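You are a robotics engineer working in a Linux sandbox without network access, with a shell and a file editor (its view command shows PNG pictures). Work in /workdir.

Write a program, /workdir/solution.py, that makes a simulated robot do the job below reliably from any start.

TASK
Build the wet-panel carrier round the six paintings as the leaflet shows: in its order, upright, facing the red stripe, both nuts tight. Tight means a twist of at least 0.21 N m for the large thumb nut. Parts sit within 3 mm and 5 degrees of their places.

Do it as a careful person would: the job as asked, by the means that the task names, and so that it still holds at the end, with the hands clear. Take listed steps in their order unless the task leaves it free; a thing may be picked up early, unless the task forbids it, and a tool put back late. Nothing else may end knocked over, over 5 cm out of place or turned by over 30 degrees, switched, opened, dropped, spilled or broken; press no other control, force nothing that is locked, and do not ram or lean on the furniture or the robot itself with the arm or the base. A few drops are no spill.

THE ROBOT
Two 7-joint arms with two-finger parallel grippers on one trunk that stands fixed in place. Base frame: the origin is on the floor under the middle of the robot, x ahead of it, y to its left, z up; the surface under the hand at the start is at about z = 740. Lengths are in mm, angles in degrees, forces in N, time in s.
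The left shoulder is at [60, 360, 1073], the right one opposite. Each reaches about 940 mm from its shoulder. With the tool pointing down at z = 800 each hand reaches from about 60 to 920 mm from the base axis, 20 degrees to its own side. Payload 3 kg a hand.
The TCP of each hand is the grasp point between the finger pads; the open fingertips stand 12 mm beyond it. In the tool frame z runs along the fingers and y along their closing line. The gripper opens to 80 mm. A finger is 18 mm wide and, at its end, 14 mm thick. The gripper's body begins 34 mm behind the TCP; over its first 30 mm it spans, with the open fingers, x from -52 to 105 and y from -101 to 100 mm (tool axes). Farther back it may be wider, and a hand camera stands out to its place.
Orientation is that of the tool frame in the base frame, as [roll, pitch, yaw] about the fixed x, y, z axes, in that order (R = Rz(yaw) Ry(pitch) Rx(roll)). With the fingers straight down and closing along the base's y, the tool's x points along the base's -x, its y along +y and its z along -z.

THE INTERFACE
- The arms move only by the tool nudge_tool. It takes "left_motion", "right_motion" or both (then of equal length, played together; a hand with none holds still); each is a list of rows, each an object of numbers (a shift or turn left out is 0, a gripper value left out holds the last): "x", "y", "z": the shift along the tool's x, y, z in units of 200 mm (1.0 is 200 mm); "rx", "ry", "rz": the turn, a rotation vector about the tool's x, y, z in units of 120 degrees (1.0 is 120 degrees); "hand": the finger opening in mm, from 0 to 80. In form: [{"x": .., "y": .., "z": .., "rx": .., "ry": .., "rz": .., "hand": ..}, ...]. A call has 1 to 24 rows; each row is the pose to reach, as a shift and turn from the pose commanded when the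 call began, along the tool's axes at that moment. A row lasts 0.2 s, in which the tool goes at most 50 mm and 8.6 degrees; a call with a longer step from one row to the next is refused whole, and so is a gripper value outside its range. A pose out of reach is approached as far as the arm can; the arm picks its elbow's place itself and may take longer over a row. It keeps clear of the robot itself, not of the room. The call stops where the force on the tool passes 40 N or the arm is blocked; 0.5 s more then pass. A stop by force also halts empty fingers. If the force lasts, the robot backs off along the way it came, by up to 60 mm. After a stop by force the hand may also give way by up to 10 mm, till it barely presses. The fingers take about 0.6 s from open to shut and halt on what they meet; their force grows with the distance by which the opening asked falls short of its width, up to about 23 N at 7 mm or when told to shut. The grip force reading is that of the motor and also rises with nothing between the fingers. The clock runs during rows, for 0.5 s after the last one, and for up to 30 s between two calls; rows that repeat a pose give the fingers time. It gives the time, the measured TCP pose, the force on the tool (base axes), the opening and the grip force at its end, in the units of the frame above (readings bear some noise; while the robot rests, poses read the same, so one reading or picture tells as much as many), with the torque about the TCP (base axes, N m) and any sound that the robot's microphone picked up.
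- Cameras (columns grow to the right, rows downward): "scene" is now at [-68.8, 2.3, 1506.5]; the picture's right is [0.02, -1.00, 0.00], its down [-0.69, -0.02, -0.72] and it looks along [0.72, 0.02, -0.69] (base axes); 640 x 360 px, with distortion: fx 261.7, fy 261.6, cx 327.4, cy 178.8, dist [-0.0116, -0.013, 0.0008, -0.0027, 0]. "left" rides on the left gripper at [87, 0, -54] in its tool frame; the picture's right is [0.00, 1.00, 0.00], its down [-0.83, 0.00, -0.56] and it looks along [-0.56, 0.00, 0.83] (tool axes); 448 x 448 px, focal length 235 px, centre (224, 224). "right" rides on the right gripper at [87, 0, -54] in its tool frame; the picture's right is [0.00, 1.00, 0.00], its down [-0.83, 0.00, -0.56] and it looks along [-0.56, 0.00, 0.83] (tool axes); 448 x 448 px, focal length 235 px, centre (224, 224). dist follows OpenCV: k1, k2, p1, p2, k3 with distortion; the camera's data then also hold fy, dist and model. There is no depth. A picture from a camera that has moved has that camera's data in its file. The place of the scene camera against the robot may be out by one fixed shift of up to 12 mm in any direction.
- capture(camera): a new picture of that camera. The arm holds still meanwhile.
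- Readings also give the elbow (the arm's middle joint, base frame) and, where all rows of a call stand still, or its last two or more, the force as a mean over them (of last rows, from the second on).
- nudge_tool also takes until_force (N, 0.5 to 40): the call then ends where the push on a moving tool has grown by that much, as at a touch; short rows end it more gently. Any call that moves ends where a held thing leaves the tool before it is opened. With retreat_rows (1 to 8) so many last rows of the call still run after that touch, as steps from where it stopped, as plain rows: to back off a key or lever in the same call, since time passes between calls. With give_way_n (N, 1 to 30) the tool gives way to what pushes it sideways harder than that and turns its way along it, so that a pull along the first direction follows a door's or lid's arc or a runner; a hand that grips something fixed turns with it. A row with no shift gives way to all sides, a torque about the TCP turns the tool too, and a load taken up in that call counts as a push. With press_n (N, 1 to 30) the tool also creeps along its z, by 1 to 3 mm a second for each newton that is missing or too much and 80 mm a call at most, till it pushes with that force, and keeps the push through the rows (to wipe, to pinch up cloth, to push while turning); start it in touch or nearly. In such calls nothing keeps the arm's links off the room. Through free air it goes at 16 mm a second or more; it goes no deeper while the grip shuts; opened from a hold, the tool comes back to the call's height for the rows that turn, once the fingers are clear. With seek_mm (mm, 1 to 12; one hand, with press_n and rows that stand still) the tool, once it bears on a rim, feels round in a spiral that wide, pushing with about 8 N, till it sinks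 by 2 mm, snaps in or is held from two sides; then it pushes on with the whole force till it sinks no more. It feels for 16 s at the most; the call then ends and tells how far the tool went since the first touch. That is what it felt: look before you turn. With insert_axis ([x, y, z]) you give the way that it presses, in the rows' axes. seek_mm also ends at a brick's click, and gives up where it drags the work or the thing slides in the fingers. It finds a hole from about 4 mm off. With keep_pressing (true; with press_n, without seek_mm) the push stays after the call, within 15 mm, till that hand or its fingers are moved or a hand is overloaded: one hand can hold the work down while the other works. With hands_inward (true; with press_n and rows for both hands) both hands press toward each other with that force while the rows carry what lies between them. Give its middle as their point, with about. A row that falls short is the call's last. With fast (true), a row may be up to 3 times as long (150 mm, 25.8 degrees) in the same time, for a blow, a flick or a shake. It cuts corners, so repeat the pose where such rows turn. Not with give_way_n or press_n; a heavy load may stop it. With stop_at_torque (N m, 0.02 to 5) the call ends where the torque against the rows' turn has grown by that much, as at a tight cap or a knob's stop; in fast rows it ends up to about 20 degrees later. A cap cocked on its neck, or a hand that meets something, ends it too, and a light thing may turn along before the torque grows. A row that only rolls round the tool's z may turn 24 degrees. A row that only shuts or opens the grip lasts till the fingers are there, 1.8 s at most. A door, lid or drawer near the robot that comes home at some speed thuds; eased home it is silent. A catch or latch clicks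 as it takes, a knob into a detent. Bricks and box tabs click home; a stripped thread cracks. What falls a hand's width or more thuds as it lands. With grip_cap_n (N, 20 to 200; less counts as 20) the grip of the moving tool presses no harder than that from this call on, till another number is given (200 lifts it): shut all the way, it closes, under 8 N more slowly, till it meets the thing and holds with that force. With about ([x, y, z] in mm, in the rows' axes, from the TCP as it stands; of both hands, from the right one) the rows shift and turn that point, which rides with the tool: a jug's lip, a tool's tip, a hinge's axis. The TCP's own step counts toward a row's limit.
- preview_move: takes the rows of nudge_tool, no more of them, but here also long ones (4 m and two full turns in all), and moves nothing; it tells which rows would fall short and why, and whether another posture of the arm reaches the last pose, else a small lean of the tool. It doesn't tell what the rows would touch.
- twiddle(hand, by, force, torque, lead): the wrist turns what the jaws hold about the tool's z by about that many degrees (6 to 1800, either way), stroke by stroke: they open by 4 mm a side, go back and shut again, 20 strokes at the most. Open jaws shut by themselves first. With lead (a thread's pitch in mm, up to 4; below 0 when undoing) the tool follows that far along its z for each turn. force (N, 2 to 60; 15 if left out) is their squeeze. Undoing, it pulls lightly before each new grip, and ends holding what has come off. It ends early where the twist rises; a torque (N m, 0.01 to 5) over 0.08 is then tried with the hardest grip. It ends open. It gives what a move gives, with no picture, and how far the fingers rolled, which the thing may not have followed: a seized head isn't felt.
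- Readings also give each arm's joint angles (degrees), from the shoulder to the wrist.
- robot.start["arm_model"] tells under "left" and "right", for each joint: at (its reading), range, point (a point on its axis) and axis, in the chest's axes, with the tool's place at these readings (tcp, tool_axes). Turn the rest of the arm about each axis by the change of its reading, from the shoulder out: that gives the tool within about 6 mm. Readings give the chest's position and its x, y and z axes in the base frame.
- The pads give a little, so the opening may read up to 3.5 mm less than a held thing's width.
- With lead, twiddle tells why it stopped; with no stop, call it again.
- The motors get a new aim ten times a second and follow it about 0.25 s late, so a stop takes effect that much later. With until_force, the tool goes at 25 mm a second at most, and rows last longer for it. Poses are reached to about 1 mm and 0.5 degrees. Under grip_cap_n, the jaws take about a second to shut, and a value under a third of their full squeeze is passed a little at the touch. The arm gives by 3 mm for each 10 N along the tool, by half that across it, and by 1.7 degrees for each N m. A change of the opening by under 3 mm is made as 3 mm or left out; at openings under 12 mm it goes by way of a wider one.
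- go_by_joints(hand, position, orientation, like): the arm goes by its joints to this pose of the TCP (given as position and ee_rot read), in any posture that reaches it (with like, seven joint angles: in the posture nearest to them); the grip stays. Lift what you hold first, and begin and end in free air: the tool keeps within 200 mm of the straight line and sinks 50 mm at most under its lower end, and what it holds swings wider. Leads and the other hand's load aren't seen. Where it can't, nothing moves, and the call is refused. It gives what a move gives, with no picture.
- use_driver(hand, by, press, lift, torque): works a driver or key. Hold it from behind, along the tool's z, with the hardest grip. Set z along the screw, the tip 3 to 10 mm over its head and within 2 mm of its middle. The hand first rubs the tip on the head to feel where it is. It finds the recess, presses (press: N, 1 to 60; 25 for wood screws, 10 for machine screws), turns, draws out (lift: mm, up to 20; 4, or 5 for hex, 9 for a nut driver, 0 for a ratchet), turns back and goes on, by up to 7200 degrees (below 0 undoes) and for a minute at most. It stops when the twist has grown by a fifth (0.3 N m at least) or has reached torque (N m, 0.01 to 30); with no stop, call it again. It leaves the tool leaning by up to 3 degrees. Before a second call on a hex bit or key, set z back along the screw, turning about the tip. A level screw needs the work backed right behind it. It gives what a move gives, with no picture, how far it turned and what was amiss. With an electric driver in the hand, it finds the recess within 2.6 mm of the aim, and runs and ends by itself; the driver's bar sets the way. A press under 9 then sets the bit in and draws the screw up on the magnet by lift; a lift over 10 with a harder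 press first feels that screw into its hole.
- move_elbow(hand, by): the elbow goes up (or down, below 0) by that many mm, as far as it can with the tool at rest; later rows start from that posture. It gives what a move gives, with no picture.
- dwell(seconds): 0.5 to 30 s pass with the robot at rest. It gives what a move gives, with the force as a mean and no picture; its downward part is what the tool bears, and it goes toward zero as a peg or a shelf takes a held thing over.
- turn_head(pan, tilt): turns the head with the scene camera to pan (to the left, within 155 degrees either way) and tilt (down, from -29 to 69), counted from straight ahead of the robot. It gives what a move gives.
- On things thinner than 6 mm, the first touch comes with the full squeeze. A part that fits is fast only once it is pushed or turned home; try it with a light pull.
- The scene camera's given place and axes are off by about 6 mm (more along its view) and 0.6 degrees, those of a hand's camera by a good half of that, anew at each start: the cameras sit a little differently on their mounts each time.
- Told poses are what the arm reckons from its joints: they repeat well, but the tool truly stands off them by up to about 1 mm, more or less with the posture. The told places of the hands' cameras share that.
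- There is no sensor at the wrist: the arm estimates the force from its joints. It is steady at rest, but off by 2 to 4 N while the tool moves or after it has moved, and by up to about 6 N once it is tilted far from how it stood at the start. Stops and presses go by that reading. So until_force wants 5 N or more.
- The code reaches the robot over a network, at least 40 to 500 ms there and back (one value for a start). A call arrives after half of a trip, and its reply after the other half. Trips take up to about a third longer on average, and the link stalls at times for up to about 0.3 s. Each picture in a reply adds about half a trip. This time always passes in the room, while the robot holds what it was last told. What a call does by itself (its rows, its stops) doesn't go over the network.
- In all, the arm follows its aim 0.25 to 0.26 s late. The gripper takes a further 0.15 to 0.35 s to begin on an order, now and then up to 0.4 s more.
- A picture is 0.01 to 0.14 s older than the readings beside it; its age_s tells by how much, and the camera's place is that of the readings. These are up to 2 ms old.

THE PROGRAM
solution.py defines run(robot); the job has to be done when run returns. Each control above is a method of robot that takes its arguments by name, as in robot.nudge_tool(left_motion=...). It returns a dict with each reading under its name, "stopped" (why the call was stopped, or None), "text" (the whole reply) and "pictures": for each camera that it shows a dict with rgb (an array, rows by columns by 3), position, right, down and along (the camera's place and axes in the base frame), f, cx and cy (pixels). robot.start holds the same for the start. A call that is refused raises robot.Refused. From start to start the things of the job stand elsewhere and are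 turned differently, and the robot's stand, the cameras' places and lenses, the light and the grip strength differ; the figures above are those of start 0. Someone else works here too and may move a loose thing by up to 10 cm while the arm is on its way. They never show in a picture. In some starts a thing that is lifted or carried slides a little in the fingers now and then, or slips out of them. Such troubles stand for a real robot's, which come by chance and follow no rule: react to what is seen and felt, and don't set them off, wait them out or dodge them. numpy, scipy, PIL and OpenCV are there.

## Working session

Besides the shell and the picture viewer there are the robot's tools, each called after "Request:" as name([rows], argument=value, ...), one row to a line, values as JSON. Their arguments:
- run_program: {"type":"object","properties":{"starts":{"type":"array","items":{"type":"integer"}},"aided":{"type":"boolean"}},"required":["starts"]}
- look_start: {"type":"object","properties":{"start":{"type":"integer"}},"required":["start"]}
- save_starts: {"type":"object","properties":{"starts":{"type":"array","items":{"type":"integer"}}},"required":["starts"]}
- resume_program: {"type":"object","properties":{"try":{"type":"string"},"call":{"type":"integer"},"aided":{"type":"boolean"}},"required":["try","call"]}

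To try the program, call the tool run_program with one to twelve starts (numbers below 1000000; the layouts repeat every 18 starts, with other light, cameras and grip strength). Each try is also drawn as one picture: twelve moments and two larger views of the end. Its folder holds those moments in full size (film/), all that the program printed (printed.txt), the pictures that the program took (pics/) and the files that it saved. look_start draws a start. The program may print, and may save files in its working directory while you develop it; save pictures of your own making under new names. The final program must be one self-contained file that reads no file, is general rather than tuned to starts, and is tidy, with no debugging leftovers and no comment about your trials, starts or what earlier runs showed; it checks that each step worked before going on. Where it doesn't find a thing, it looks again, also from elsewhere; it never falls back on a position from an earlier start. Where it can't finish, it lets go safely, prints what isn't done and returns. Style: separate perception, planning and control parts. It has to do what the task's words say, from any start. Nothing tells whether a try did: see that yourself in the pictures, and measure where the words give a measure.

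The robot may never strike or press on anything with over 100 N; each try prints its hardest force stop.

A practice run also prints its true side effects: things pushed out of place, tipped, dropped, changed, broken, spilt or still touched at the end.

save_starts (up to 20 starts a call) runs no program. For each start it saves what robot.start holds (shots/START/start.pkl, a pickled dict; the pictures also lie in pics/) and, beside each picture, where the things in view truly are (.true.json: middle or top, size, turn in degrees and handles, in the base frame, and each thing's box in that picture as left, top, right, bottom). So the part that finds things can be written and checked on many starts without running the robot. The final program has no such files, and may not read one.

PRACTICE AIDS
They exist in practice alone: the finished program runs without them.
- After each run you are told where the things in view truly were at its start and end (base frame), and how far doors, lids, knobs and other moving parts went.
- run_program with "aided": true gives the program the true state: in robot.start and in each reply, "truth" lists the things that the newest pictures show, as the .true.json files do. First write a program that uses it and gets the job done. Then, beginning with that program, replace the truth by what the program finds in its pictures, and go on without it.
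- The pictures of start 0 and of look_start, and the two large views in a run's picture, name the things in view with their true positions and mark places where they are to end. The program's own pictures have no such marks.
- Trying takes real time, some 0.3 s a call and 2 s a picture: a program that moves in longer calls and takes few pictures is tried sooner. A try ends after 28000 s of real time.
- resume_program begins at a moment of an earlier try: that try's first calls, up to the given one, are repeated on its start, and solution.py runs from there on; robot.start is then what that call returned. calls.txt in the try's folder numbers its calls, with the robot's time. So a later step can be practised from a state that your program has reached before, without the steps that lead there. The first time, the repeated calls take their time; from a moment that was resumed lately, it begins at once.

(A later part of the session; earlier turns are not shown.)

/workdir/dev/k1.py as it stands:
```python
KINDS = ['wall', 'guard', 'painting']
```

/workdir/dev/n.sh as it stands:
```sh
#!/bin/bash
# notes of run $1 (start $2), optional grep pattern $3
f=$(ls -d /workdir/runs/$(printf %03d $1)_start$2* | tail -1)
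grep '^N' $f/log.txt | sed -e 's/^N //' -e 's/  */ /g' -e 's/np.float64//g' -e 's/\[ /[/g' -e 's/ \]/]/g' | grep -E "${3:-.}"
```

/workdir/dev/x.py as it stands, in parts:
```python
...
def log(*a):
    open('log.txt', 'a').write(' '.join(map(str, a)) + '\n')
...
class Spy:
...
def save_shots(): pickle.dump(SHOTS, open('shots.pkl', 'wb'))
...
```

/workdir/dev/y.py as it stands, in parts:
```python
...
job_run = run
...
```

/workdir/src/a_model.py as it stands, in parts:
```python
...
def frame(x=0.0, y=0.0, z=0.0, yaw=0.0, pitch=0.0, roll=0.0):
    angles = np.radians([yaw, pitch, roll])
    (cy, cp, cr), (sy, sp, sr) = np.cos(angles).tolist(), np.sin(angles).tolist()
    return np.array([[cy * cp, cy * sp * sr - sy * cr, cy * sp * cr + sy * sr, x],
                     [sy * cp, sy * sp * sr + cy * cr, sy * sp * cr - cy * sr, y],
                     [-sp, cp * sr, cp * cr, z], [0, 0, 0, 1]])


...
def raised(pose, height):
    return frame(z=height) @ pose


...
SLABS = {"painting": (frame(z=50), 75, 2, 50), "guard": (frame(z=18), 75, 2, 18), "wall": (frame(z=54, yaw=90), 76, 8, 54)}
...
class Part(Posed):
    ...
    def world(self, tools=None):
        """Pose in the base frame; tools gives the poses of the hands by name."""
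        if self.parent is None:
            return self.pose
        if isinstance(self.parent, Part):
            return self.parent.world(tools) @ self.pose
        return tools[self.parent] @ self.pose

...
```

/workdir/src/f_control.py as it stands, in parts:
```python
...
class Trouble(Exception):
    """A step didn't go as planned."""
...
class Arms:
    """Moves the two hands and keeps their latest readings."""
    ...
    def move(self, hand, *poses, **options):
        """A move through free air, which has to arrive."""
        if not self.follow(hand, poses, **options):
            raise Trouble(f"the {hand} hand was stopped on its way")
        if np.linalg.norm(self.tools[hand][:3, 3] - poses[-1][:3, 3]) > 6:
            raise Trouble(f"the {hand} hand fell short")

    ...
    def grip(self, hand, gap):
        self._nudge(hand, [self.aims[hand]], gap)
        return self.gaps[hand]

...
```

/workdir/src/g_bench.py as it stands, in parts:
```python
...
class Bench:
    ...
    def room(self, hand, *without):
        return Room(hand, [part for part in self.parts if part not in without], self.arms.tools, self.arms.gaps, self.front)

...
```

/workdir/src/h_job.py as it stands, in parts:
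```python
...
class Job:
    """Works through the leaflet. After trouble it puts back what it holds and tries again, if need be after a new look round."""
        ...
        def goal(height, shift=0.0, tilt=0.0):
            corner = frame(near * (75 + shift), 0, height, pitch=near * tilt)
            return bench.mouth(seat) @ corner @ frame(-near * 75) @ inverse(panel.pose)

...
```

Request:
run_program(starts=[156,157,158,159,160,161,162,163], aided=true)

```text
start 156: the program ran to its end; ended at 1258 s after 745 calls; force stops 0; side effects: none; picture: runs/056_start156/film.png
truly, at the start (base frame, mm): carrier floor middle [762.0, 163.0, 816.0], turned 175.0 degrees; grooved end wall middle [717.0, 547.0, 805.0], turned -102.0 degrees; plywood guard middle [625.0, 393.0, 763.0], turned -90.0 degrees; grooved end wall middle [701.0, -352.0, 805.0], turned 94.0 degrees; plywood guard middle [700.0, -119.0, 763.0], turned -96.0 degrees; landscape painting middle [799.0, -130.0, 795.0], turned -96.0 degrees; landscape painting middle [665.0, 393.0, 795.0], turned -90.0 degrees; landscape painting middle [859.0, -137.0, 795.0], turned -96.0 degrees; landscape painting middle [785.0, 393.0, 795.0], turned -90.0 degrees; landscape painting middle [740.0, -124.0, 795.0], turned -96.0 degrees; landscape painting middle [725.0, 393.0, 795.0], turned -90.0 degrees; clamping bar middle [564.0, 64.0, 746.0], turned 94.0 degrees; carrying handle middle [513.0, 368.0, 767.0], turned -96.0 degrees; large thumb nut middle [810.0, -283.0, 747.0], turned -125.0 degrees; large thumb nut middle [635.0, -33.0, 747.0], turned 6.0 degrees; slotted drying block middle [705.0, 393.0, 750.0], turned -90.0 degrees
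truly, at the end (base frame, mm): carrier floor middle [603.0, 161.0, 816.0], turned -161.0 degrees; grooved end wall middle [677.0, 186.0, 804.0], turned -161.0 degrees; grooved end wall middle [529.0, 135.0, 804.0], turned 19.0 degrees; plywood guard middle [583.0, 220.0, 773.0], turned -161.0 degrees; landscape painting middle [618.0, 118.0, 805.0], turned -161.0 degrees; landscape painting middle [594.0, 186.0, 805.0], turned -161.0 degrees; landscape painting middle [588.0, 203.0, 805.0], turned -161.0 degrees; clamping bar middle [603.0, 160.0, 865.0], turned -161.0 degrees; carrying handle middle [603.0, 161.0, 898.0], turned 19.0 degrees; large thumb nut middle [507.0, 128.0, 890.0], turned 72.0 degrees; large thumb nut middle [698.0, 193.0, 890.0], turned -108.0 degrees
Trouble: the nut isn't where it was
The carrier is built and both nuts are tight.

start 157: the program ran to its end; ended at 1133 s after 780 calls; force stops 0; side effects: none; picture: runs/056_start157/film.png
truly, at the start (base frame, mm): carrier floor middle [695.0, 55.0, 816.0], turned 101.0 degrees; grooved end wall middle [568.0, 471.0, 805.0], turned -82.0 degrees; plywood guard middle [565.0, 274.0, 763.0], turned -68.0 degrees; grooved end wall middle [575.0, -396.0, 805.0], turned 73.0 degrees; plywood guard middle [513.0, -172.0, 763.0], turned -100.0 degrees; landscape painting middle [612.0, -189.0, 795.0], turned -100.0 degrees; landscape painting middle [602.0, 289.0, 795.0], turned -68.0 degrees; landscape painting middle [671.0, -199.0, 795.0], turned -100.0 degrees; landscape painting middle [713.0, 334.0, 795.0], turned -68.0 degrees; landscape painting middle [552.0, -178.0, 795.0], turned -100.0 degrees; landscape painting middle [658.0, 311.0, 795.0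], turned -68.0 degrees; clamping bar middle [430.0, -267.0, 746.0], turned 89.0 degrees; carrying handle middle [429.0, 349.0, 767.0], turned -99.0 degrees; large thumb nut middle [379.0, 103.0, 747.0], turned 23.0 degrees; large thumb nut middle [447.0, 26.0, 747.0], turned 95.0 degrees; slotted drying block middle [639.0, 304.0, 750.0], turned -68.0 degrees
truly, at the end (base frame, mm): carrier floor middle [695.0, 55.0, 816.0], turned 101.0 degrees; grooved end wall middle [679.0, 131.0, 804.0], turned -79.0 degrees; grooved end wall middle [711.0, -21.0, 804.0], turned 101.0 degrees; plywood guard middle [633.0, 43.0, 773.0], turned 102.0 degrees; landscape painting middle [651.0, 47.0, 805.0], turned 101.0 degrees; landscape painting middle [668.0, 50.0, 805.0], turned 102.0 degrees; landscape painting middle [686.0, 54.0, 805.0], turned 102.0 degrees; landscape painting middle [721.0, 61.0, 805.0], turned 102.0 degrees; landscape painting middle [739.0, 65.0, 805.0], turned 102.0 degrees; clamping bar middle [695.0, 55.0, 865.0], turned 101.0 degrees; carrying handle middle [694.0, 55.0, 898.0], turned -78.0 degrees; large thumb nut middle [715.0, -44.0, 890.0], turned 163.0 degrees; large thumb nut middle [675.0, 154.0, 890.0], turned -158.0 degrees
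Trouble: the left hand was stopped on its way
Trouble: the left hand was stopped on its way
Trouble: the left hand was stopped on its way
The carrier is built and both nuts are tight.

start 158: the program ran to its end; ended at 1852 s after 1483 calls; force stops 1, the hardest at 40 N; side effects: none; picture: runs/056_start158/film.png
truly, at the start (base frame, mm): carrier floor middle [635.0, 73.0, 816.0], turned 17.0 degrees; grooved end wall middle [658.0, 480.0, 805.0], turned -117.0 degrees; plywood guard middle [551.0, 292.0, 763.0], turned -86.0 degrees; grooved end wall middle [698.0, -296.0, 805.0], turned 77.0 degrees; plywood guard middle [645.0, -169.0, 763.0], turned -83.0 degrees; landscape painting middle [744.0, -157.0, 795.0], turned -83.0 degrees; landscape painting middle [591.0, 295.0, 795.0], turned -86.0 degrees; landscape painting middle [803.0, -149.0, 795.0], turned -83.0 degrees; landscape painting middle [711.0, 304.0, 795.0], turned -86.0 degrees; landscape painting middle [684.0, -164.0, 795.0], turned -83.0 degrees; landscape painting middle [651.0, 299.0, 795.0], turned -86.0 degrees; clamping bar middle [443.0, 107.0, 746.0], turned -97.0 degrees; carrying handle middle [431.0, 361.0, 767.0], turned -57.0 degrees; large thumb nut middle [657.0, -420.0, 747.0], turned -39.0 degrees; large thumb nut middle [474.0, -209.0, 747.0], turned 61.0 degrees; mortised block middle [698.0, -296.0, 748.0], turned -103.0 degrees
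truly, at the end (base frame, mm): carrier floor middle [657.0, 69.0, 816.0], turned 17.0 degrees; grooved end wall middle [732.0, 91.0, 804.0], turned -163.0 degrees; plywood guard middle [639.0, 129.0, 773.0], turned -163.0 degrees; grooved end wall middle [582.0, 47.0, 804.0], turned 17.0 degrees; landscape painting middle [644.0, 112.0, 805.0], turned 17.0 degrees; landscape painting middle [649.0, 95.0, 805.0], turned 17.0 degrees; landscape painting middle [664.0, 43.0, 805.0], turned 17.0 degrees; landscape painting middle [670.0, 26.0, 805.0], turned 17.0 degrees; clamping bar middle [657.0, 69.0, 865.0], turned -163.0 degrees; carrying handle middle [657.0, 69.0, 898.0], turned -163.0 degrees; large thumb nut middle [560.0, 40.0, 890.0], turned -27.0 degrees; large thumb nut middle [754.0, 98.0, 890.0], turned 78.0 degrees
Trouble: the right hand fell short
Trouble: the bar doesn't go in
Trouble: the bar doesn't go in
Trouble: the bar doesn't go in
Trouble: the bar doesn't go in
Trouble: the bar doesn't go in
Trouble: the bar doesn't go in
Trouble: the right hand was stopped on its way
Trouble: the nut doesn't go in
The carrier is built and both nuts are tight.

start 159: the program ran to its end; ended at 969 s after 576 calls; force stops 0; side effects: none; picture: runs/056_start159/film.png
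truly, at the start (base frame, mm): carrier floor middle [639.0, 237.0, 816.0], turned 12.0 degrees; grooved end wall middle [708.0, 619.0, 805.0], turned -85.0 degrees; plywood guard middle [574.0, 455.0, 763.0], turned -88.0 degrees; grooved end wall middle [671.0, -220.0, 805.0], turned 96.0 degrees; plywood guard middle [559.0, -96.0, 763.0], turned -91.0 degrees; landscape painting middle [659.0, -97.0, 795.0], turned -91.0 degrees; landscape painting middle [614.0, 457.0, 795.0], turned -88.0 degrees; landscape painting middle [719.0, -97.0, 795.0], turned -91.0 degrees; landscape painting middle [734.0, 460.0, 795.0], turned -88.0 degrees; landscape painting middle [599.0, -96.0, 795.0], turned -91.0 degrees; landscape painting middle [674.0, 458.0, 795.0], turned -88.0 degrees; clamping bar middle [435.0, 245.0, 746.0], turned 80.0 degrees; carrying handle middle [461.0, 542.0, 767.0], turned 111.0 degrees; large thumb nut middle [475.0, -88.0, 747.0], turned -112.0 degrees; large thumb nut middle [495.0, -242.0, 747.0], turned -27.0 degrees; slotted drying block middle [654.0, 458.0, 750.0], turned -88.0 degrees
truly, at the end (base frame, mm): carrier floor middle [620.0, 161.0, 816.0], turned 37.0 degrees; grooved end wall middle [682.0, 208.0, 804.0], turned -143.0 degrees; plywood guard middle [582.0, 212.0, 773.0], turned 37.0 degrees; grooved end wall middle [557.0, 115.0, 804.0], turned 37.0 degrees; landscape painting middle [592.0, 197.0, 805.0], turned 37.0 degrees; landscape painting middle [604.0, 183.0, 805.0], turned 37.0 degrees; landscape painting middle [636.0, 141.0, 805.0], turned 37.0 degrees; landscape painting middle [646.0, 125.0, 805.0], turned 37.0 degrees; clamping bar middle [620.0, 162.0, 865.0], turned 37.0 degrees; carrying handle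 middle [620.0, 161.0, 898.0], turned 37.0 degrees; large thumb nut middle [700.0, 222.0, 890.0], turned -71.0 degrees; large thumb nut middle [539.0, 101.0, 890.0], turned 10.0 degrees
The carrier is built and both nuts are tight.

start 160: the program ran to its end; ended at 879 s after 588 calls; force stops 0; side effects: none; picture: runs/056_start160/film.png
truly, at the start (base frame, mm): carrier floor middle [634.0, 46.0, 816.0], turned 61.0 degrees; grooved end wall middle [661.0, 486.0, 805.0], turned -111.0 degrees; plywood guard middle [443.0, 289.0, 763.0], turned -81.0 degrees; grooved end wall middle [573.0, -381.0, 805.0], turned 102.0 degrees; plywood guard middle [483.0, -195.0, 763.0], turned -91.0 degrees; landscape painting middle [583.0, -197.0, 795.0], turned -91.0 degrees; landscape painting middle [482.0, 295.0, 795.0], turned -81.0 degrees; landscape painting middle [643.0, -198.0, 795.0], turned -91.0 degrees; landscape painting middle [601.0, 315.0, 795.0], turned -81.0 degrees; landscape painting middle [523.0, -195.0, 795.0], turned -91.0 degrees; landscape painting middle [541.0, 305.0, 795.0], turned -81.0 degrees; clamping bar middle [384.0, -154.0, 746.0], turned -73.0 degrees; carrying handle middle [359.0, 224.0, 767.0], turned 75.0 degrees; large thumb nut middle [422.0, -309.0, 747.0], turned -121.0 degrees; large thumb nut middle [537.0, -314.0, 747.0], turned 87.0 degrees; slotted drying block middle [522.0, 302.0, 750.0], turned -81.0 degrees
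truly, at the end (base frame, mm): carrier floor middle [633.0, 46.0, 816.0], turned 61.0 degrees; grooved end wall middle [671.0, 115.0, 804.0], turned -119.0 degrees; grooved end wall middle [595.0, -21.0, 804.0], turned 61.0 degrees; plywood guard middle [578.0, 78.0, 773.0], turned 61.0 degrees; landscape painting middle [594.0, 69.0, 805.0], turned 61.0 degrees; landscape painting middle [610.0, 60.0, 805.0], turned 61.0 degrees; landscape painting middle [626.0, 51.0, 805.0], turned 61.0 degrees; landscape painting middle [657.0, 34.0, 805.0], turned 61.0 degrees; landscape painting middle [672.0, 25.0, 805.0], turned 61.0 degrees; clamping bar middle [633.0, 47.0, 865.0], turned -119.0 degrees; carrying handle middle [633.0, 47.0, 898.0], turned 61.0 degrees; large thumb nut middle [683.0, 134.0, 890.0], turned -60.0 degrees; large thumb nut middle [584.0, -42.0, 890.0], turned -124.0 degrees
Trouble: the left hand was stopped on its way
The carrier is built and both nuts are tight.

start 161: the program ran to its end; ended at 1044 s after 655 calls; force stops 0; side effects: none; picture: runs/056_start161/film.png
truly, at the start (base frame, mm): carrier floor middle [711.0, 80.0, 816.0], turned -143.0 degrees; grooved end wall middle [751.0, 508.0, 805.0], turned -112.0 degrees; plywood guard middle [605.0, 380.0, 763.0], turned -106.0 degrees; grooved end wall middle [615.0, -327.0, 805.0], turned 86.0 degrees; plywood guard middle [615.0, -180.0, 763.0], turned -91.0 degrees; landscape painting middle [715.0, -182.0, 795.0], turned -91.0 degrees; landscape painting middle [644.0, 369.0, 795.0], turned -106.0 degrees; landscape painting middle [775.0, -183.0, 795.0], turned -91.0 degrees; landscape painting middle [759.0, 335.0, 795.0], turned -106.0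 degrees; landscape painting middle [655.0, -181.0, 795.0], turned -91.0 degrees; landscape painting middle [701.0, 352.0, 795.0], turned -106.0 degrees; clamping bar middle [501.0, 82.0, 746.0], turned -83.0 degrees; carrying handle middle [496.0, 377.0, 767.0], turned -111.0 degrees; large thumb nut middle [422.0, 180.0, 747.0], turned -18.0 degrees; large thumb nut middle [514.0, -84.0, 747.0], turned 77.0 degrees; mortised block middle [615.0, -327.0, 748.0], turned -94.0 degrees
truly, at the end (base frame, mm): carrier floor middle [693.0, 55.0, 816.0], turned -142.0 degrees; grooved end wall middle [755.0, 102.0, 804.0], turned -142.0 degrees; plywood guard middle [655.0, 105.0, 773.0], turned -142.0 degrees; grooved end wall middle [631.0, 7.0, 804.0], turned 38.0 degrees; landscape painting middle [721.0, 19.0, 805.0], turned -142.0 degrees; landscape painting middle [710.0, 33.0, 805.0], turned -142.0 degrees; landscape painting middle [677.0, 76.0, 805.0], turned -142.0 degrees; landscape painting middle [666.0, 90.0, 805.0], turned -142.0 degrees; clamping bar middle [693.0, 55.0, 865.0], turned 38.0 degrees; carrying handle middle [692.0, 55.0, 898.0], turned 38.0 degrees; large thumb nut middle [773.0, 117.0, 890.0], turned -159.0 degrees; large thumb nut middle [613.0, -7.0, 890.0], turned -66.0 degrees
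Trouble: the bar has slipped out
The carrier is built and both nuts are tight.

start 162: the program ran to its end; ended at 1000 s after 668 calls; force stops 0; side effects: none; picture: runs/056_start162/film.png
truly, at the start (base frame, mm): carrier floor middle [806.0, 86.0, 816.0], turned 127.0 degrees; grooved end wall middle [729.0, 466.0, 805.0], turned -104.0 degrees; plywood guard middle [673.0, 336.0, 763.0], turned -91.0 degrees; grooved end wall middle [711.0, -326.0, 805.0], turned 100.0 degrees; plywood guard middle [729.0, -160.0, 763.0], turned -104.0 degrees; landscape painting middle [826.0, -184.0, 795.0], turned -104.0 degrees; landscape painting middle [713.0, 335.0, 795.0], turned -91.0 degrees; landscape painting middle [884.0, -199.0, 795.0], turned -104.0 degrees; landscape painting middle [833.0, 334.0, 795.0], turned -91.0 degrees; landscape painting middle [767.0, -170.0, 795.0], turned -104.0 degrees; landscape painting middle [773.0, 335.0, 795.0], turned -91.0 degrees; clamping bar middle [611.0, 39.0, 746.0], turned 90.0 degrees; carrying handle middle [596.0, 371.0, 767.0], turned 81.0 degrees; large thumb nut middle [584.0, -196.0, 747.0], turned 55.0 degrees; large thumb nut middle [599.0, -294.0, 747.0], turned -66.0 degrees; mortised block middle [711.0, -326.0, 748.0], turned -80.0 degrees
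truly, at the end (base frame, mm): carrier floor middle [665.0, 41.0, 816.0], turned 168.0 degrees; grooved end wall middle [589.0, 57.0, 804.0], turned -12.0 degrees; grooved end wall middle [741.0, 25.0, 804.0], turned 168.0 degrees; plywood guard middle [652.0, -20.0, 773.0], turned 168.0 degrees; landscape painting middle [656.0, -3.0, 805.0], turned 168.0 degrees; landscape painting middle [659.0, 15.0, 805.0], turned 168.0 degrees; landscape painting middle [675.0, 85.0, 805.0], turned 168.0 degrees; clamping bar middle [665.0, 41.0, 865.0], turned 168.0 degrees; carrying handle middle [665.0, 41.0, 898.0], turned 168.0 degrees; large thumb nut middle [764.0, 20.0, 890.0], turned -138.0 degrees; large thumb nut middle [566.0, 61.0, 890.0], turned 98.0 degrees
The carrier is built and both nuts are tight.

start 163: the program ran to its end; ended at 990 s after 570 calls; force stops 0; side effects: none; picture: runs/056_start163/film.png
truly, at the start (base frame, mm): carrier floor middle [658.0, 95.0, 816.0], turned 97.0 degrees; grooved end wall middle [660.0, 536.0, 805.0], turned -95.0 degrees; plywood guard middle [646.0, 385.0, 763.0], turned -85.0 degrees; grooved end wall middle [753.0, -344.0, 805.0], turned 73.0 degrees; plywood guard middle [559.0, -164.0, 763.0], turned -98.0 degrees; landscape painting middle [658.0, -177.0, 795.0], turned -98.0 degrees; landscape painting middle [686.0, 389.0, 795.0], turned -85.0 degrees; landscape painting middle [717.0, -185.0, 795.0], turned -98.0 degrees; landscape painting middle [805.0, 399.0, 795.0], turned -85.0 degrees; landscape painting middle [599.0, -170.0, 795.0], turned -98.0 degrees; landscape painting middle [745.0, 394.0, 795.0], turned -85.0 degrees; clamping bar middle [480.0, 116.0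, 746.0], turned 78.0 degrees; carrying handle middle [501.0, 411.0, 767.0], turned -71.0 degrees; large thumb nut middle [830.0, 113.0, 747.0], turned -69.0 degrees; large thumb nut middle [820.0, -162.0, 747.0], turned 163.0 degrees; slotted drying block middle [638.0, -175.0, 750.0], turned -98.0 degrees
truly, at the end (base frame, mm): carrier floor middle [658.0, 95.0, 816.0], turned 97.0 degrees; grooved end wall middle [648.0, 172.0, 804.0], turned -83.0 degrees; plywood guard middle [720.0, 102.0, 773.0], turned 97.0 degrees; grooved end wall middle [667.0, 17.0, 804.0], turned 97.0 degrees; plywood guard middle [595.0, 88.0, 773.0], turned 97.0 degrees; landscape painting middle [612.0, 90.0, 805.0], turned 97.0 degrees; landscape painting middle [631.0, 91.0, 805.0], turned 97.0 degrees; landscape painting middle [649.0, 93.0, 805.0], turned 97.0 degrees; landscape painting middle [667.0, 96.0, 805.0], turned 97.0 degrees; landscape painting middle [684.0, 97.0, 805.0], turned 97.0 degrees; landscape painting middle [702.0, 101.0, 805.0], turned 97.0 degrees; clamping bar middle [658.0, 95.0, 865.0], turned 97.0 degrees; carrying handle middle [657.0, 95.0, 898.0], turned -83.0 degrees; large thumb nut middle [645.0, 195.0, 890.0], turned 30.0 degrees; large thumb nut middle [670.0, -6.0, 890.0], turned -100.0 degrees
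The carrier is built and both nuts are tight.
```

```bash
cd /workdir/dev; cat > e61.py <<'E'
# practice only: one slab is let fall during the rise, and the job goes on till that slab is seated
class Enough(Exception): pass
_travel, _confirm, PLAN = Arms.travel, Job.confirm, {}
def travel(self, room, goal, gap=None):
    held = [p for p in room.load if p.held]
    if held and 'part' not in PLAN and held[0].kind == PLAN['kind'] and self.aims[room.hand][2, 3] < 900 and goal[2, 3] > 850:
        p, h, rng = held[0], room.hand, PLAN['rng']; PLAN['part'] = p
        slab = p.world(self.tools) @ SLABS[p.kind][0]
        self.move(h, raised(self.aims[h], rng.uniform(130, 170)))
        self.move(h, frame(*slab[:3, 1] * rng.choice([-1, 1]) * rng.uniform(3, 7) * (3 if p.kind == 'wall' else 1)) @ self.aims[h] @ frame(roll=rng.choice([-1, 1]) * PLAN['tilt']))
        self.grip(h, self.gaps[h] + 8); self.grip(h, 0); log('N dropped', p.name)
        raise Trouble('let fall')
    return _travel(self, room, goal, gap)
def confirm(self, hand, part, seat):
    _confirm(self, hand, part, seat)
    if part is PLAN.get('part'): raise Enough
Arms.travel, Job.confirm = travel, confirm
def run(robot):
    rng = np.random.default_rng(int(np.asarray(robot.start["pictures"]["scene"]["rgb"], int).sum()))
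    kind = KINDS[rng.integers(len(KINDS))]
    PLAN.update(rng=rng, kind=kind, tilt=8)
    try: job_run(Spy(robot))
    except Enough: print('seated', PLAN['part'].name)
    finally: save_shots()
E
echo "KINDS = ['guard', 'guard', 'wall']" > k1.py; cd ..; dev/n.sh 56 158 | awk '/choice bar|plan/{f=1} f' | grep -vE "^(hold|over|level|dipped|slid|seat|confirm|sight) (wall|guard|.*painting)" | cut -c1-200 | head -120
```

```text
plan [('floor', [20, 0, 0])]
sight floor base [0.6 -0. 0.] own [0.9 163.14] T d[-0.5 0. -0.5] yaw 0.4 tilt 0
sight floor base [0.4 -2. 1.] own [0.91 159.43] T d[-0.2 -0.7 -0.5] yaw -0.5 tilt 0
== choice wall left 0.3 (90, 0) call 67
lowered wall -0.4 0.3
== choice wall right 0.4 (90, 0) call 95
lowered wall 11.4 0.7
lowered wall 10.2 1.4
lowered wall 10.7 0.5
lowered wall 2.4 0.6
== choice guard left 3.2 (180, 1.5) call 165
perch [537. 465.7] -85.9
== choice guard right 4.2 (0, 1.5) call 217
perch [552. -164.3] -82.9
== choice purple painting right 1.0 (180, 0) call 268
== choice blue painting left 1.0 (0, 0) call 305
floor [2.5 1.1 -0.2] 0.7 T d[-2.4 -0. -0.5] yaw -0.3 tilt 0
== choice green painting right 0.5 (0, 0) call 340
== choice yellow painting left 1.0 (180, 0) call 379
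== choice orange painting right 0.4 (0, 0) call 415
== choice red painting left 0.4 (0, 0) call 451
== choice bar right 0.4 (0, 0) call 490
sight bar base [-0.5 0.4 -0.1] own [0.91 58.24] T d[1.1 0.8 0.] yaw -0.3 tilt 0
along bar 0.6
held bar k 10 [0.54 0.8] [2.6 -2.9 -0.1] T d[0.9 2.1 -3.] yaw -0.3 tilt 0
held bar k 8 [0.66 0.73] [0.9 -3.5 -0.] T d[3.4 0.1 -3.6] yaw -0.2 tilt 0
over bar [-0.4 0.1 -0.8 -0.1 0.8 0.2] 0.86 base [-0.1 -0.1 -0.] T d[3.4 0.4 -4.] yaw -0.2 tilt 0
hold bar k 0 [0.87 0.87] [-0.5 -0.5 0.9] T d[2.7 0.9 -3.9] yaw -0.2 tilt 0
over bar [-0.5 0.1 -1. 0. 0.8 0.2] 0.81 base [-0.1 -0.6 -0.1] T d[2.7 1.1 -4.4] yaw -0.2 tilt 0
hold bar k 0 [0.81 0.81] [-0.4 -0.5 1.] T d[2.3 0.1 -3.1] yaw -0.2 tilt 0
over bar [-0.4 0.1 -0.8 0. 1. 0.1] 0.79 base [-0.1 -0.6 -0.1] T d[2.2 0.4 -3.4] yaw -0.3 tilt 0
lowered bar 37.4 0.2
hold bar k 0 [0.8 0.8] [-0.4 -0.7 1.1] T d[3.3 0.9 -3.9] yaw -0.3 tilt 0
over bar [-0.4 0.1 -0.7 -0.1 1. 0.1] 0.83 base [-0.1 -0.3 -0.] T d[3.2 1.1 -4.] yaw -0.3 tilt 0
!!!! trouble the right hand fell short ['assemble', 'seat_on_rods', 'lower_onto', 'settle', 'move']
hold bar k 0 [0.81 0.81] [-0.5 -0.5 1.4] T d[0.8 2.6 -3.7] yaw -0.2 tilt 0
hold bar k 0 [0.85 0.85] [-0.5 -0.4 1.4] T d[0.9 3.1 -3.5] yaw -0.3 tilt 1
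hold bar k 0 [0.9 0.9] [-0.4 -0.6 0.6] T d[0.5 3.1 -3.4] yaw -0.1 tilt 0
lowered bar 3.1 0.3
hold bar k 0 [0.9 0.9] [-0.4 -0.5 0.6] T d[0.5 3.1 -3.3] yaw -0.1 tilt 1
hold bar k 0 [0.92 0.92] [-0.4 -0.6 0.3] T d[1.3 2.4 -3.2] yaw -0.2 tilt 0
lowered bar 2.7 0.1
hold bar k 0 [0.93 0.93] [-0.4 -0.6 0.3] T d[0.9 3. -3.7] yaw -0.1 tilt 0
hold bar k 0 [0.9 0.9] [-0.5 -0.5 0.2] T d[0.6 3. -3.3] yaw -0.1 tilt 0
lowered bar 2.8 0.1
hold bar k 0 [0.9 0.9] [-0.3 -0.6 0.3] T d[0.9 2.1 -3.6] yaw -0.1 tilt 0
hold bar k 0 [0.89 0.89] [-0.5 -0.5 0.2] T d[0.7 2.6 -3.4] yaw 0.4 tilt 0
lowered bar 2.9 0.2
hold bar k 0 [0.92 0.92] [-0.3 -0.7 0.4] T d[0.4 2.5 -3.2] yaw -0.1 tilt 0
hold bar k 0 [0.89 0.89] [-0.4 -0.8 0.2] T d[0.8 2.7 -3.5] yaw -0.1 tilt 0
lowered bar 2.8 0.1
hold bar k 0 [0.91 0.91] [-0.3 -0.8 0.2] T d[1.2 2.7 -3.6] yaw -0.1 tilt 0
hold bar k 0 [0.88 0.88] [-0.3 -0.8 0.2] T d[0.5 2.8 -3.5] yaw -0.1 tilt 0
lowered bar 2.8 0.1
survey [] ['floor', (0.82)] ['rack', (0.92)] ['rack', (0.93)] ['handle', (0.87)] ['bar', (0.87)] ['stand', (0.89)] ['stand', (0.93)] ['nut', (0.87)] ['nut', (0.79)]
 [('floor', 656, 73, 16), ('rack', 632, 298, -86), ('rack', 723, -160, -83), ('handle', 431, 361, 123), ('bar', 441, 109, 83), ('stand', 698, -298, 77), ('stand', 658, 481, -117), ('nut', 656, -420, 0
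== choice bar right 0.4 (0, 0) call 651
sight bar base [-0.5 0.4 -0.1] own [0.89 58.19] T d[0.3 0.2 0.] yaw -0.1 tilt 0
along bar 0.2
held bar k 10 [0.67 0.76] [1.9 -2.9 0.2] T d[0.9 2.6 -2.7] yaw 0.1 tilt 0
hold bar k 0 [0.76 0.76] [0.1 -3.2 0.1] T d[3.1 0.8 -3.3] yaw 0.5 tilt 0
over bar [0. 0.1 -3.3 -0. 0.2 -0.] 0.74 base [0. -0.2 -0.] T d[3. 1. -3.4] yaw 0.5 tilt 0
hold bar k 0 [0.83 0.83] [0.1 -3.3 0.1] T d[2.9 0.6 -3.1] yaw -0.0 tilt 1
over bar [0. 0.1 -3.1 0. 0.1 -0.1] 0.81 base [0. -0.6 -0.1] T d[2.8 0.9 -2.9] yaw -0.1 tilt 1
hold bar k 0 [0.81 0.81] [0. -3.3 0.1] T d[2.9 0.4 -3.7] yaw -0.0 tilt 0
over bar [0. 0.1 -3.3 0. 0.1 -0.] 0.81 base [0. -0.4 -0.] T d[2.9 0.7 -3.7] yaw -0.0 tilt 0
lowered bar 36.7 0.1
hold bar k 0 [0.83 0.83] [0. -3.3 0.2] T d[2. 0.2 -3.8] yaw -0.0 tilt 0
over bar [0. 0.1 -3.1 0. 0.1 -0.] 0.84 base [-0.1 -0.3 0.] T d[1.9 0.5 -3.6] yaw -0.0 tilt 0
hold bar k 0 [0.79 0.79] [0. -3.4 0.4] T d[2.7 -0. -3.7] yaw -0.1 tilt 0
over bar [0. 0.1 -3.3 0. 0.4 -0.] 0.78 base [0. -0.4 -0.] T d[2.7 0.2 -3.6] yaw -0.1 tilt 0
lowered bar 35.6 0.2
hold bar k 0 [0.8 0.8] [0. -3.3 0.4] T d[2.6 0.6 -3.] yaw -0.0 tilt 0
over bar [0. 0.1 -3.3 0. 0.4 -0.] 0.79 base [-0.1 -0.3 0.] T d[2.5 0.9 -3.] yaw -0.0 tilt 0
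hold bar k 0 [0.81 0.81] [-0. -3.4 0.7] T d[2.5 0.3 -3.4] yaw -0.1 tilt 0
over bar [-0. 0.1 -3.3 -0. 0.7 -0.] 0.8 base [-0. -0.2 0.] T d[2.4 0.6 -3.3] yaw -0.0 tilt 0
lowered bar 37.3 0.1
hold bar k 0 [0.79 0.79] [-0. -3.4 0.7] T d[2.9 0.8 -3.] yaw -0.1 tilt 0
over bar [-0. 0.1 -3.2 -0.1 0.7 -0.] 0.79 base [0. -0.3 -0.] T d[2.8 1.1 -2.9] yaw -0.0 tilt 0
held bar k 10 [0.75 0.77] [4.2 -3.7 0.5] T d[7.2 1.6 -3.8] yaw -0.3 tilt 0
over bar [-0.2 0.1 -3.9 -0. 0.5 -0.1] 0.79 base [0. -0.2 0.] T d[7.2 1.9 -4.1] yaw -0.3 tilt 0
lowered bar 4.1 0.2
held bar k 10 [0.63 0.77] [1.6 -3.5 0.6] T d[8.3 1.8 -3.8] yaw 0.1 tilt 1
over bar [-0. 0.1 -3.7 -0. 0.6 -0.1] 0.79 base [0.1 -0.6 -0.1] T d[8.2 2. -3.9] yaw 0.1 tilt 1
held bar k 10 [0.76 0.8] [-6. -3.5 0.9] T d[2.8 0.6 -3.5] yaw 0.1 tilt 0
over bar [0. 0.1 -3.2 -0. 0.9 -0.] 0.83 base [0. -0.4 -0.] T d[2.8 0.8 -3.1] yaw 0.1 tilt 0
lowered bar 37.1 0.3
hold bar k 0 [0.77 0.77] [-0. -3.6 0.9] T d[2.5 0.3 -3.7] yaw 0.1 tilt 0
over bar [-0. 0.1 -3.4 -0.1 0.9 -0.] 0.78 base [-0.2 -0.4 0.] T d[2.4 0.5 -3.5] yaw 0.1 tilt 0
hold bar k 0 [0.79 0.79] [-0. -3.6 0.9] T d[2.7 0.4 -3.7] yaw -0.2 tilt 0
over bar [-0. 0.1 -3.3 0. 0.8 -0.1] 0.78 base [-0.1 -0.4 0.] T d[2.6 0.6 -3.5] yaw -0.2 tilt 0
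lowered bar 35.5 0.3
!!!! trouble the bar doesn't go in ['assemble', 'seat_on_rods', 'lower_onto']
hold bar k 0 [0.77 0.77] [0. -3.1 0.7] T d[0.6 3. -2.9] yaw -0.1 tilt 0
hold bar k 0 [0.8 0.8] [0.1 -3. 0.8] T d[0.6 2.8 -2.6] yaw -0.2 tilt 1
hold bar k 0 [0.84 0.84] [-0.1 -3.3 0.9] T d[1.3 2.9 -3.2] yaw -0.1 tilt 0
lowered bar 0.3 0.5
survey [] ['floor', (0.81)] ['rack', (0.91)] ['rack', (0.91)] ['handle', (0.89)] ['bar', (0.87)] ['stand', (0.9)] ['stand', (0.93)] ['nut', (0.86)] ['nut', (0.79)]
 [('floor', 657, 72, 16), ('rack', 632, 298, -86), ('rack', 723, -160, -83), ('handle', 431, 361, 123), ('bar', 441, 111, 83), ('stand', 698, -297, 77), ('stand', 658, 480, -117), ('nut', 656, -420, 0
== choice bar right 0.4 (0, 0) call 806
sight bar base [-0.2 0.4 -0.1] own [0.88 58.17] T d[0.2 0.7 0.] yaw -0.1 tilt 0
along bar 0.7
held bar k 10 [0.64 0.75] [2.1 -3.3 0.2] T d[0.9 2.3 -3.3] yaw 0.1 tilt 0
hold bar k 0 [0.81 0.81] [0.1 -3.5 0.1] T d[2.5 0.8 -3.] yaw -0.0 tilt 0
over bar [0.1 0.1 -3.5 -0.1 0.2 0.3] 0.81 base [-0. -0.2 0.] T d[2.4 1.1 -2.9] yaw -0.0 tilt 0
hold bar k 0 [0.82 0.82] [0.2 -3.6 0.1] T d[2.8 0.6 -3.2] yaw 0.1 tilt 0
over bar [0.1 0.1 -3.4 0. 0.1 0.3] 0.8 base [-0. -0.4 -0.] T d[2.7 0.9 -3.] yaw 0.1 tilt 0
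hold bar k 0 [0.81 0.81] [0.1 -3.6 0.3] T d[2.7 0.6 -3.4] yaw -0.0 tilt 0
over bar [0.1 0.1 -3.5 0.1 0.2 0.2] 0.8 base [0.1 -0.3 -0.] T d[2.6 0.9 -3.2] yaw -0.1 tilt 0
lowered bar 36.2 0.1
hold bar k 0 [0.78 0.78] [0.1 -3.5 0.3] T d[2.5 0.9 -3.6] yaw 0.1 tilt 0
over bar [0. 0.1 -3.2 -0. 0.3 0.3] 0.78 base [-0.1 -0.3 0.] T d[2.4 1.1 -3.3] yaw 0.1 tilt 0
hold bar k 0 [0.8 0.8] [0.1 -3.7 0.4] T d[3.4 0.5 -3.2] yaw 0.2 tilt 0
over bar [0.1 0.1 -3.3 0.1 0.4 0.2] 0.76 base [0. -0.3 -0.] T d[3.3 0.7 -2.9] yaw 0.2 tilt 0
lowered bar 35.9 0.1
hold bar k 0 [0.75 0.75] [0.1 -3.5 0.5] T d[3. -0. -3.7] yaw 0.4 tilt 0
over bar [0.1 0.1 -3.2 -0. 0.4 0.2] 0.73 base [0.1 -0.3 -0.] T d[2.9 0.2 -3.5] yaw 0.4 tilt 0
hold bar k 0 [0.77 0.77] [0.1 -3.8 0.4] T d[3. 0. -3.5] yaw 0.4 tilt 0
over bar [0.1 0.1 -3.4 0. 0.4 0.2] 0.76 base [-0.1 -0.3 0.] T d[2.9 0.3 -3.1] yaw 0.3 tilt 0
lowered bar 37.1 0.2
```

```bash
cd /workdir; for s in 156 157 160 161; do echo == $s; dev/n.sh 56 $s "fallen|rescue|trouble|choice" | grep -B1 -A2 -E "trouble" | cut -c1-200; done
```

```text
== 156
!!!! trouble the nut isn't where it was ['prepare', 'put_aside', 'take', 'close_on', 'sight']
== choice wall right 0.4 (90, 0) call 227
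== choice wall left 0.4 (90, 0) call 254
== 157
!!!! trouble the left hand was stopped on its way ['prepare', 'put_aside', 'set_down', 'reach', 'travel', 'move']
== choice wall right 0.3 (90, 0) call 150
== choice wall left 0.3 (90, 0) call 179
--
== choice yellow painting left 1.0 (180, 0) call 424
!!!! trouble the left hand was stopped on its way ['assemble', 'seat_panel', 'reach', 'travel', 'move']
fallen yellow painting True views 12 rack [710. 334. 795.] tilt 3 [(68, 0.79), (29, 0.52)] [array([0.43, 0.02, 0.01, -0.36])] T d[0.3 -0.1 0.1] yaw -0.2 tilt 3
== choice yellow painting left 4.2 (0, 0) call 490
--
== choice nut left 0.3 (0, 0) call 686
!!!! trouble the left hand was stopped on its way ['assemble', 'start_nut', 'reach', 'travel', 'move']
== choice nut left 0.3 (0, 0) call 751
== 160
== choice wall left 0.3 (90, 0) call 91
!!!! trouble the left hand was stopped on its way ['assemble', 'seat_wall', 'reach', 'travel', 'move']
fallen wall True views 12 floor [672. 114. 804.] tilt 0 [(322, 0.87), (84, 0.55)] [] T d[-0. -0.7 -0.4] yaw 0.3 tilt 0
== choice guard left 3.1 (180, 1.5) call 160
== 161
== choice bar left 0.3 (180, 0) call 475
!!!! trouble the bar has slipped out ['assemble', 'take', 'refit']
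== choice bar left 0.3 (180, 0) call 541
== choice handle left 0.3 (0, 0) call 571
```

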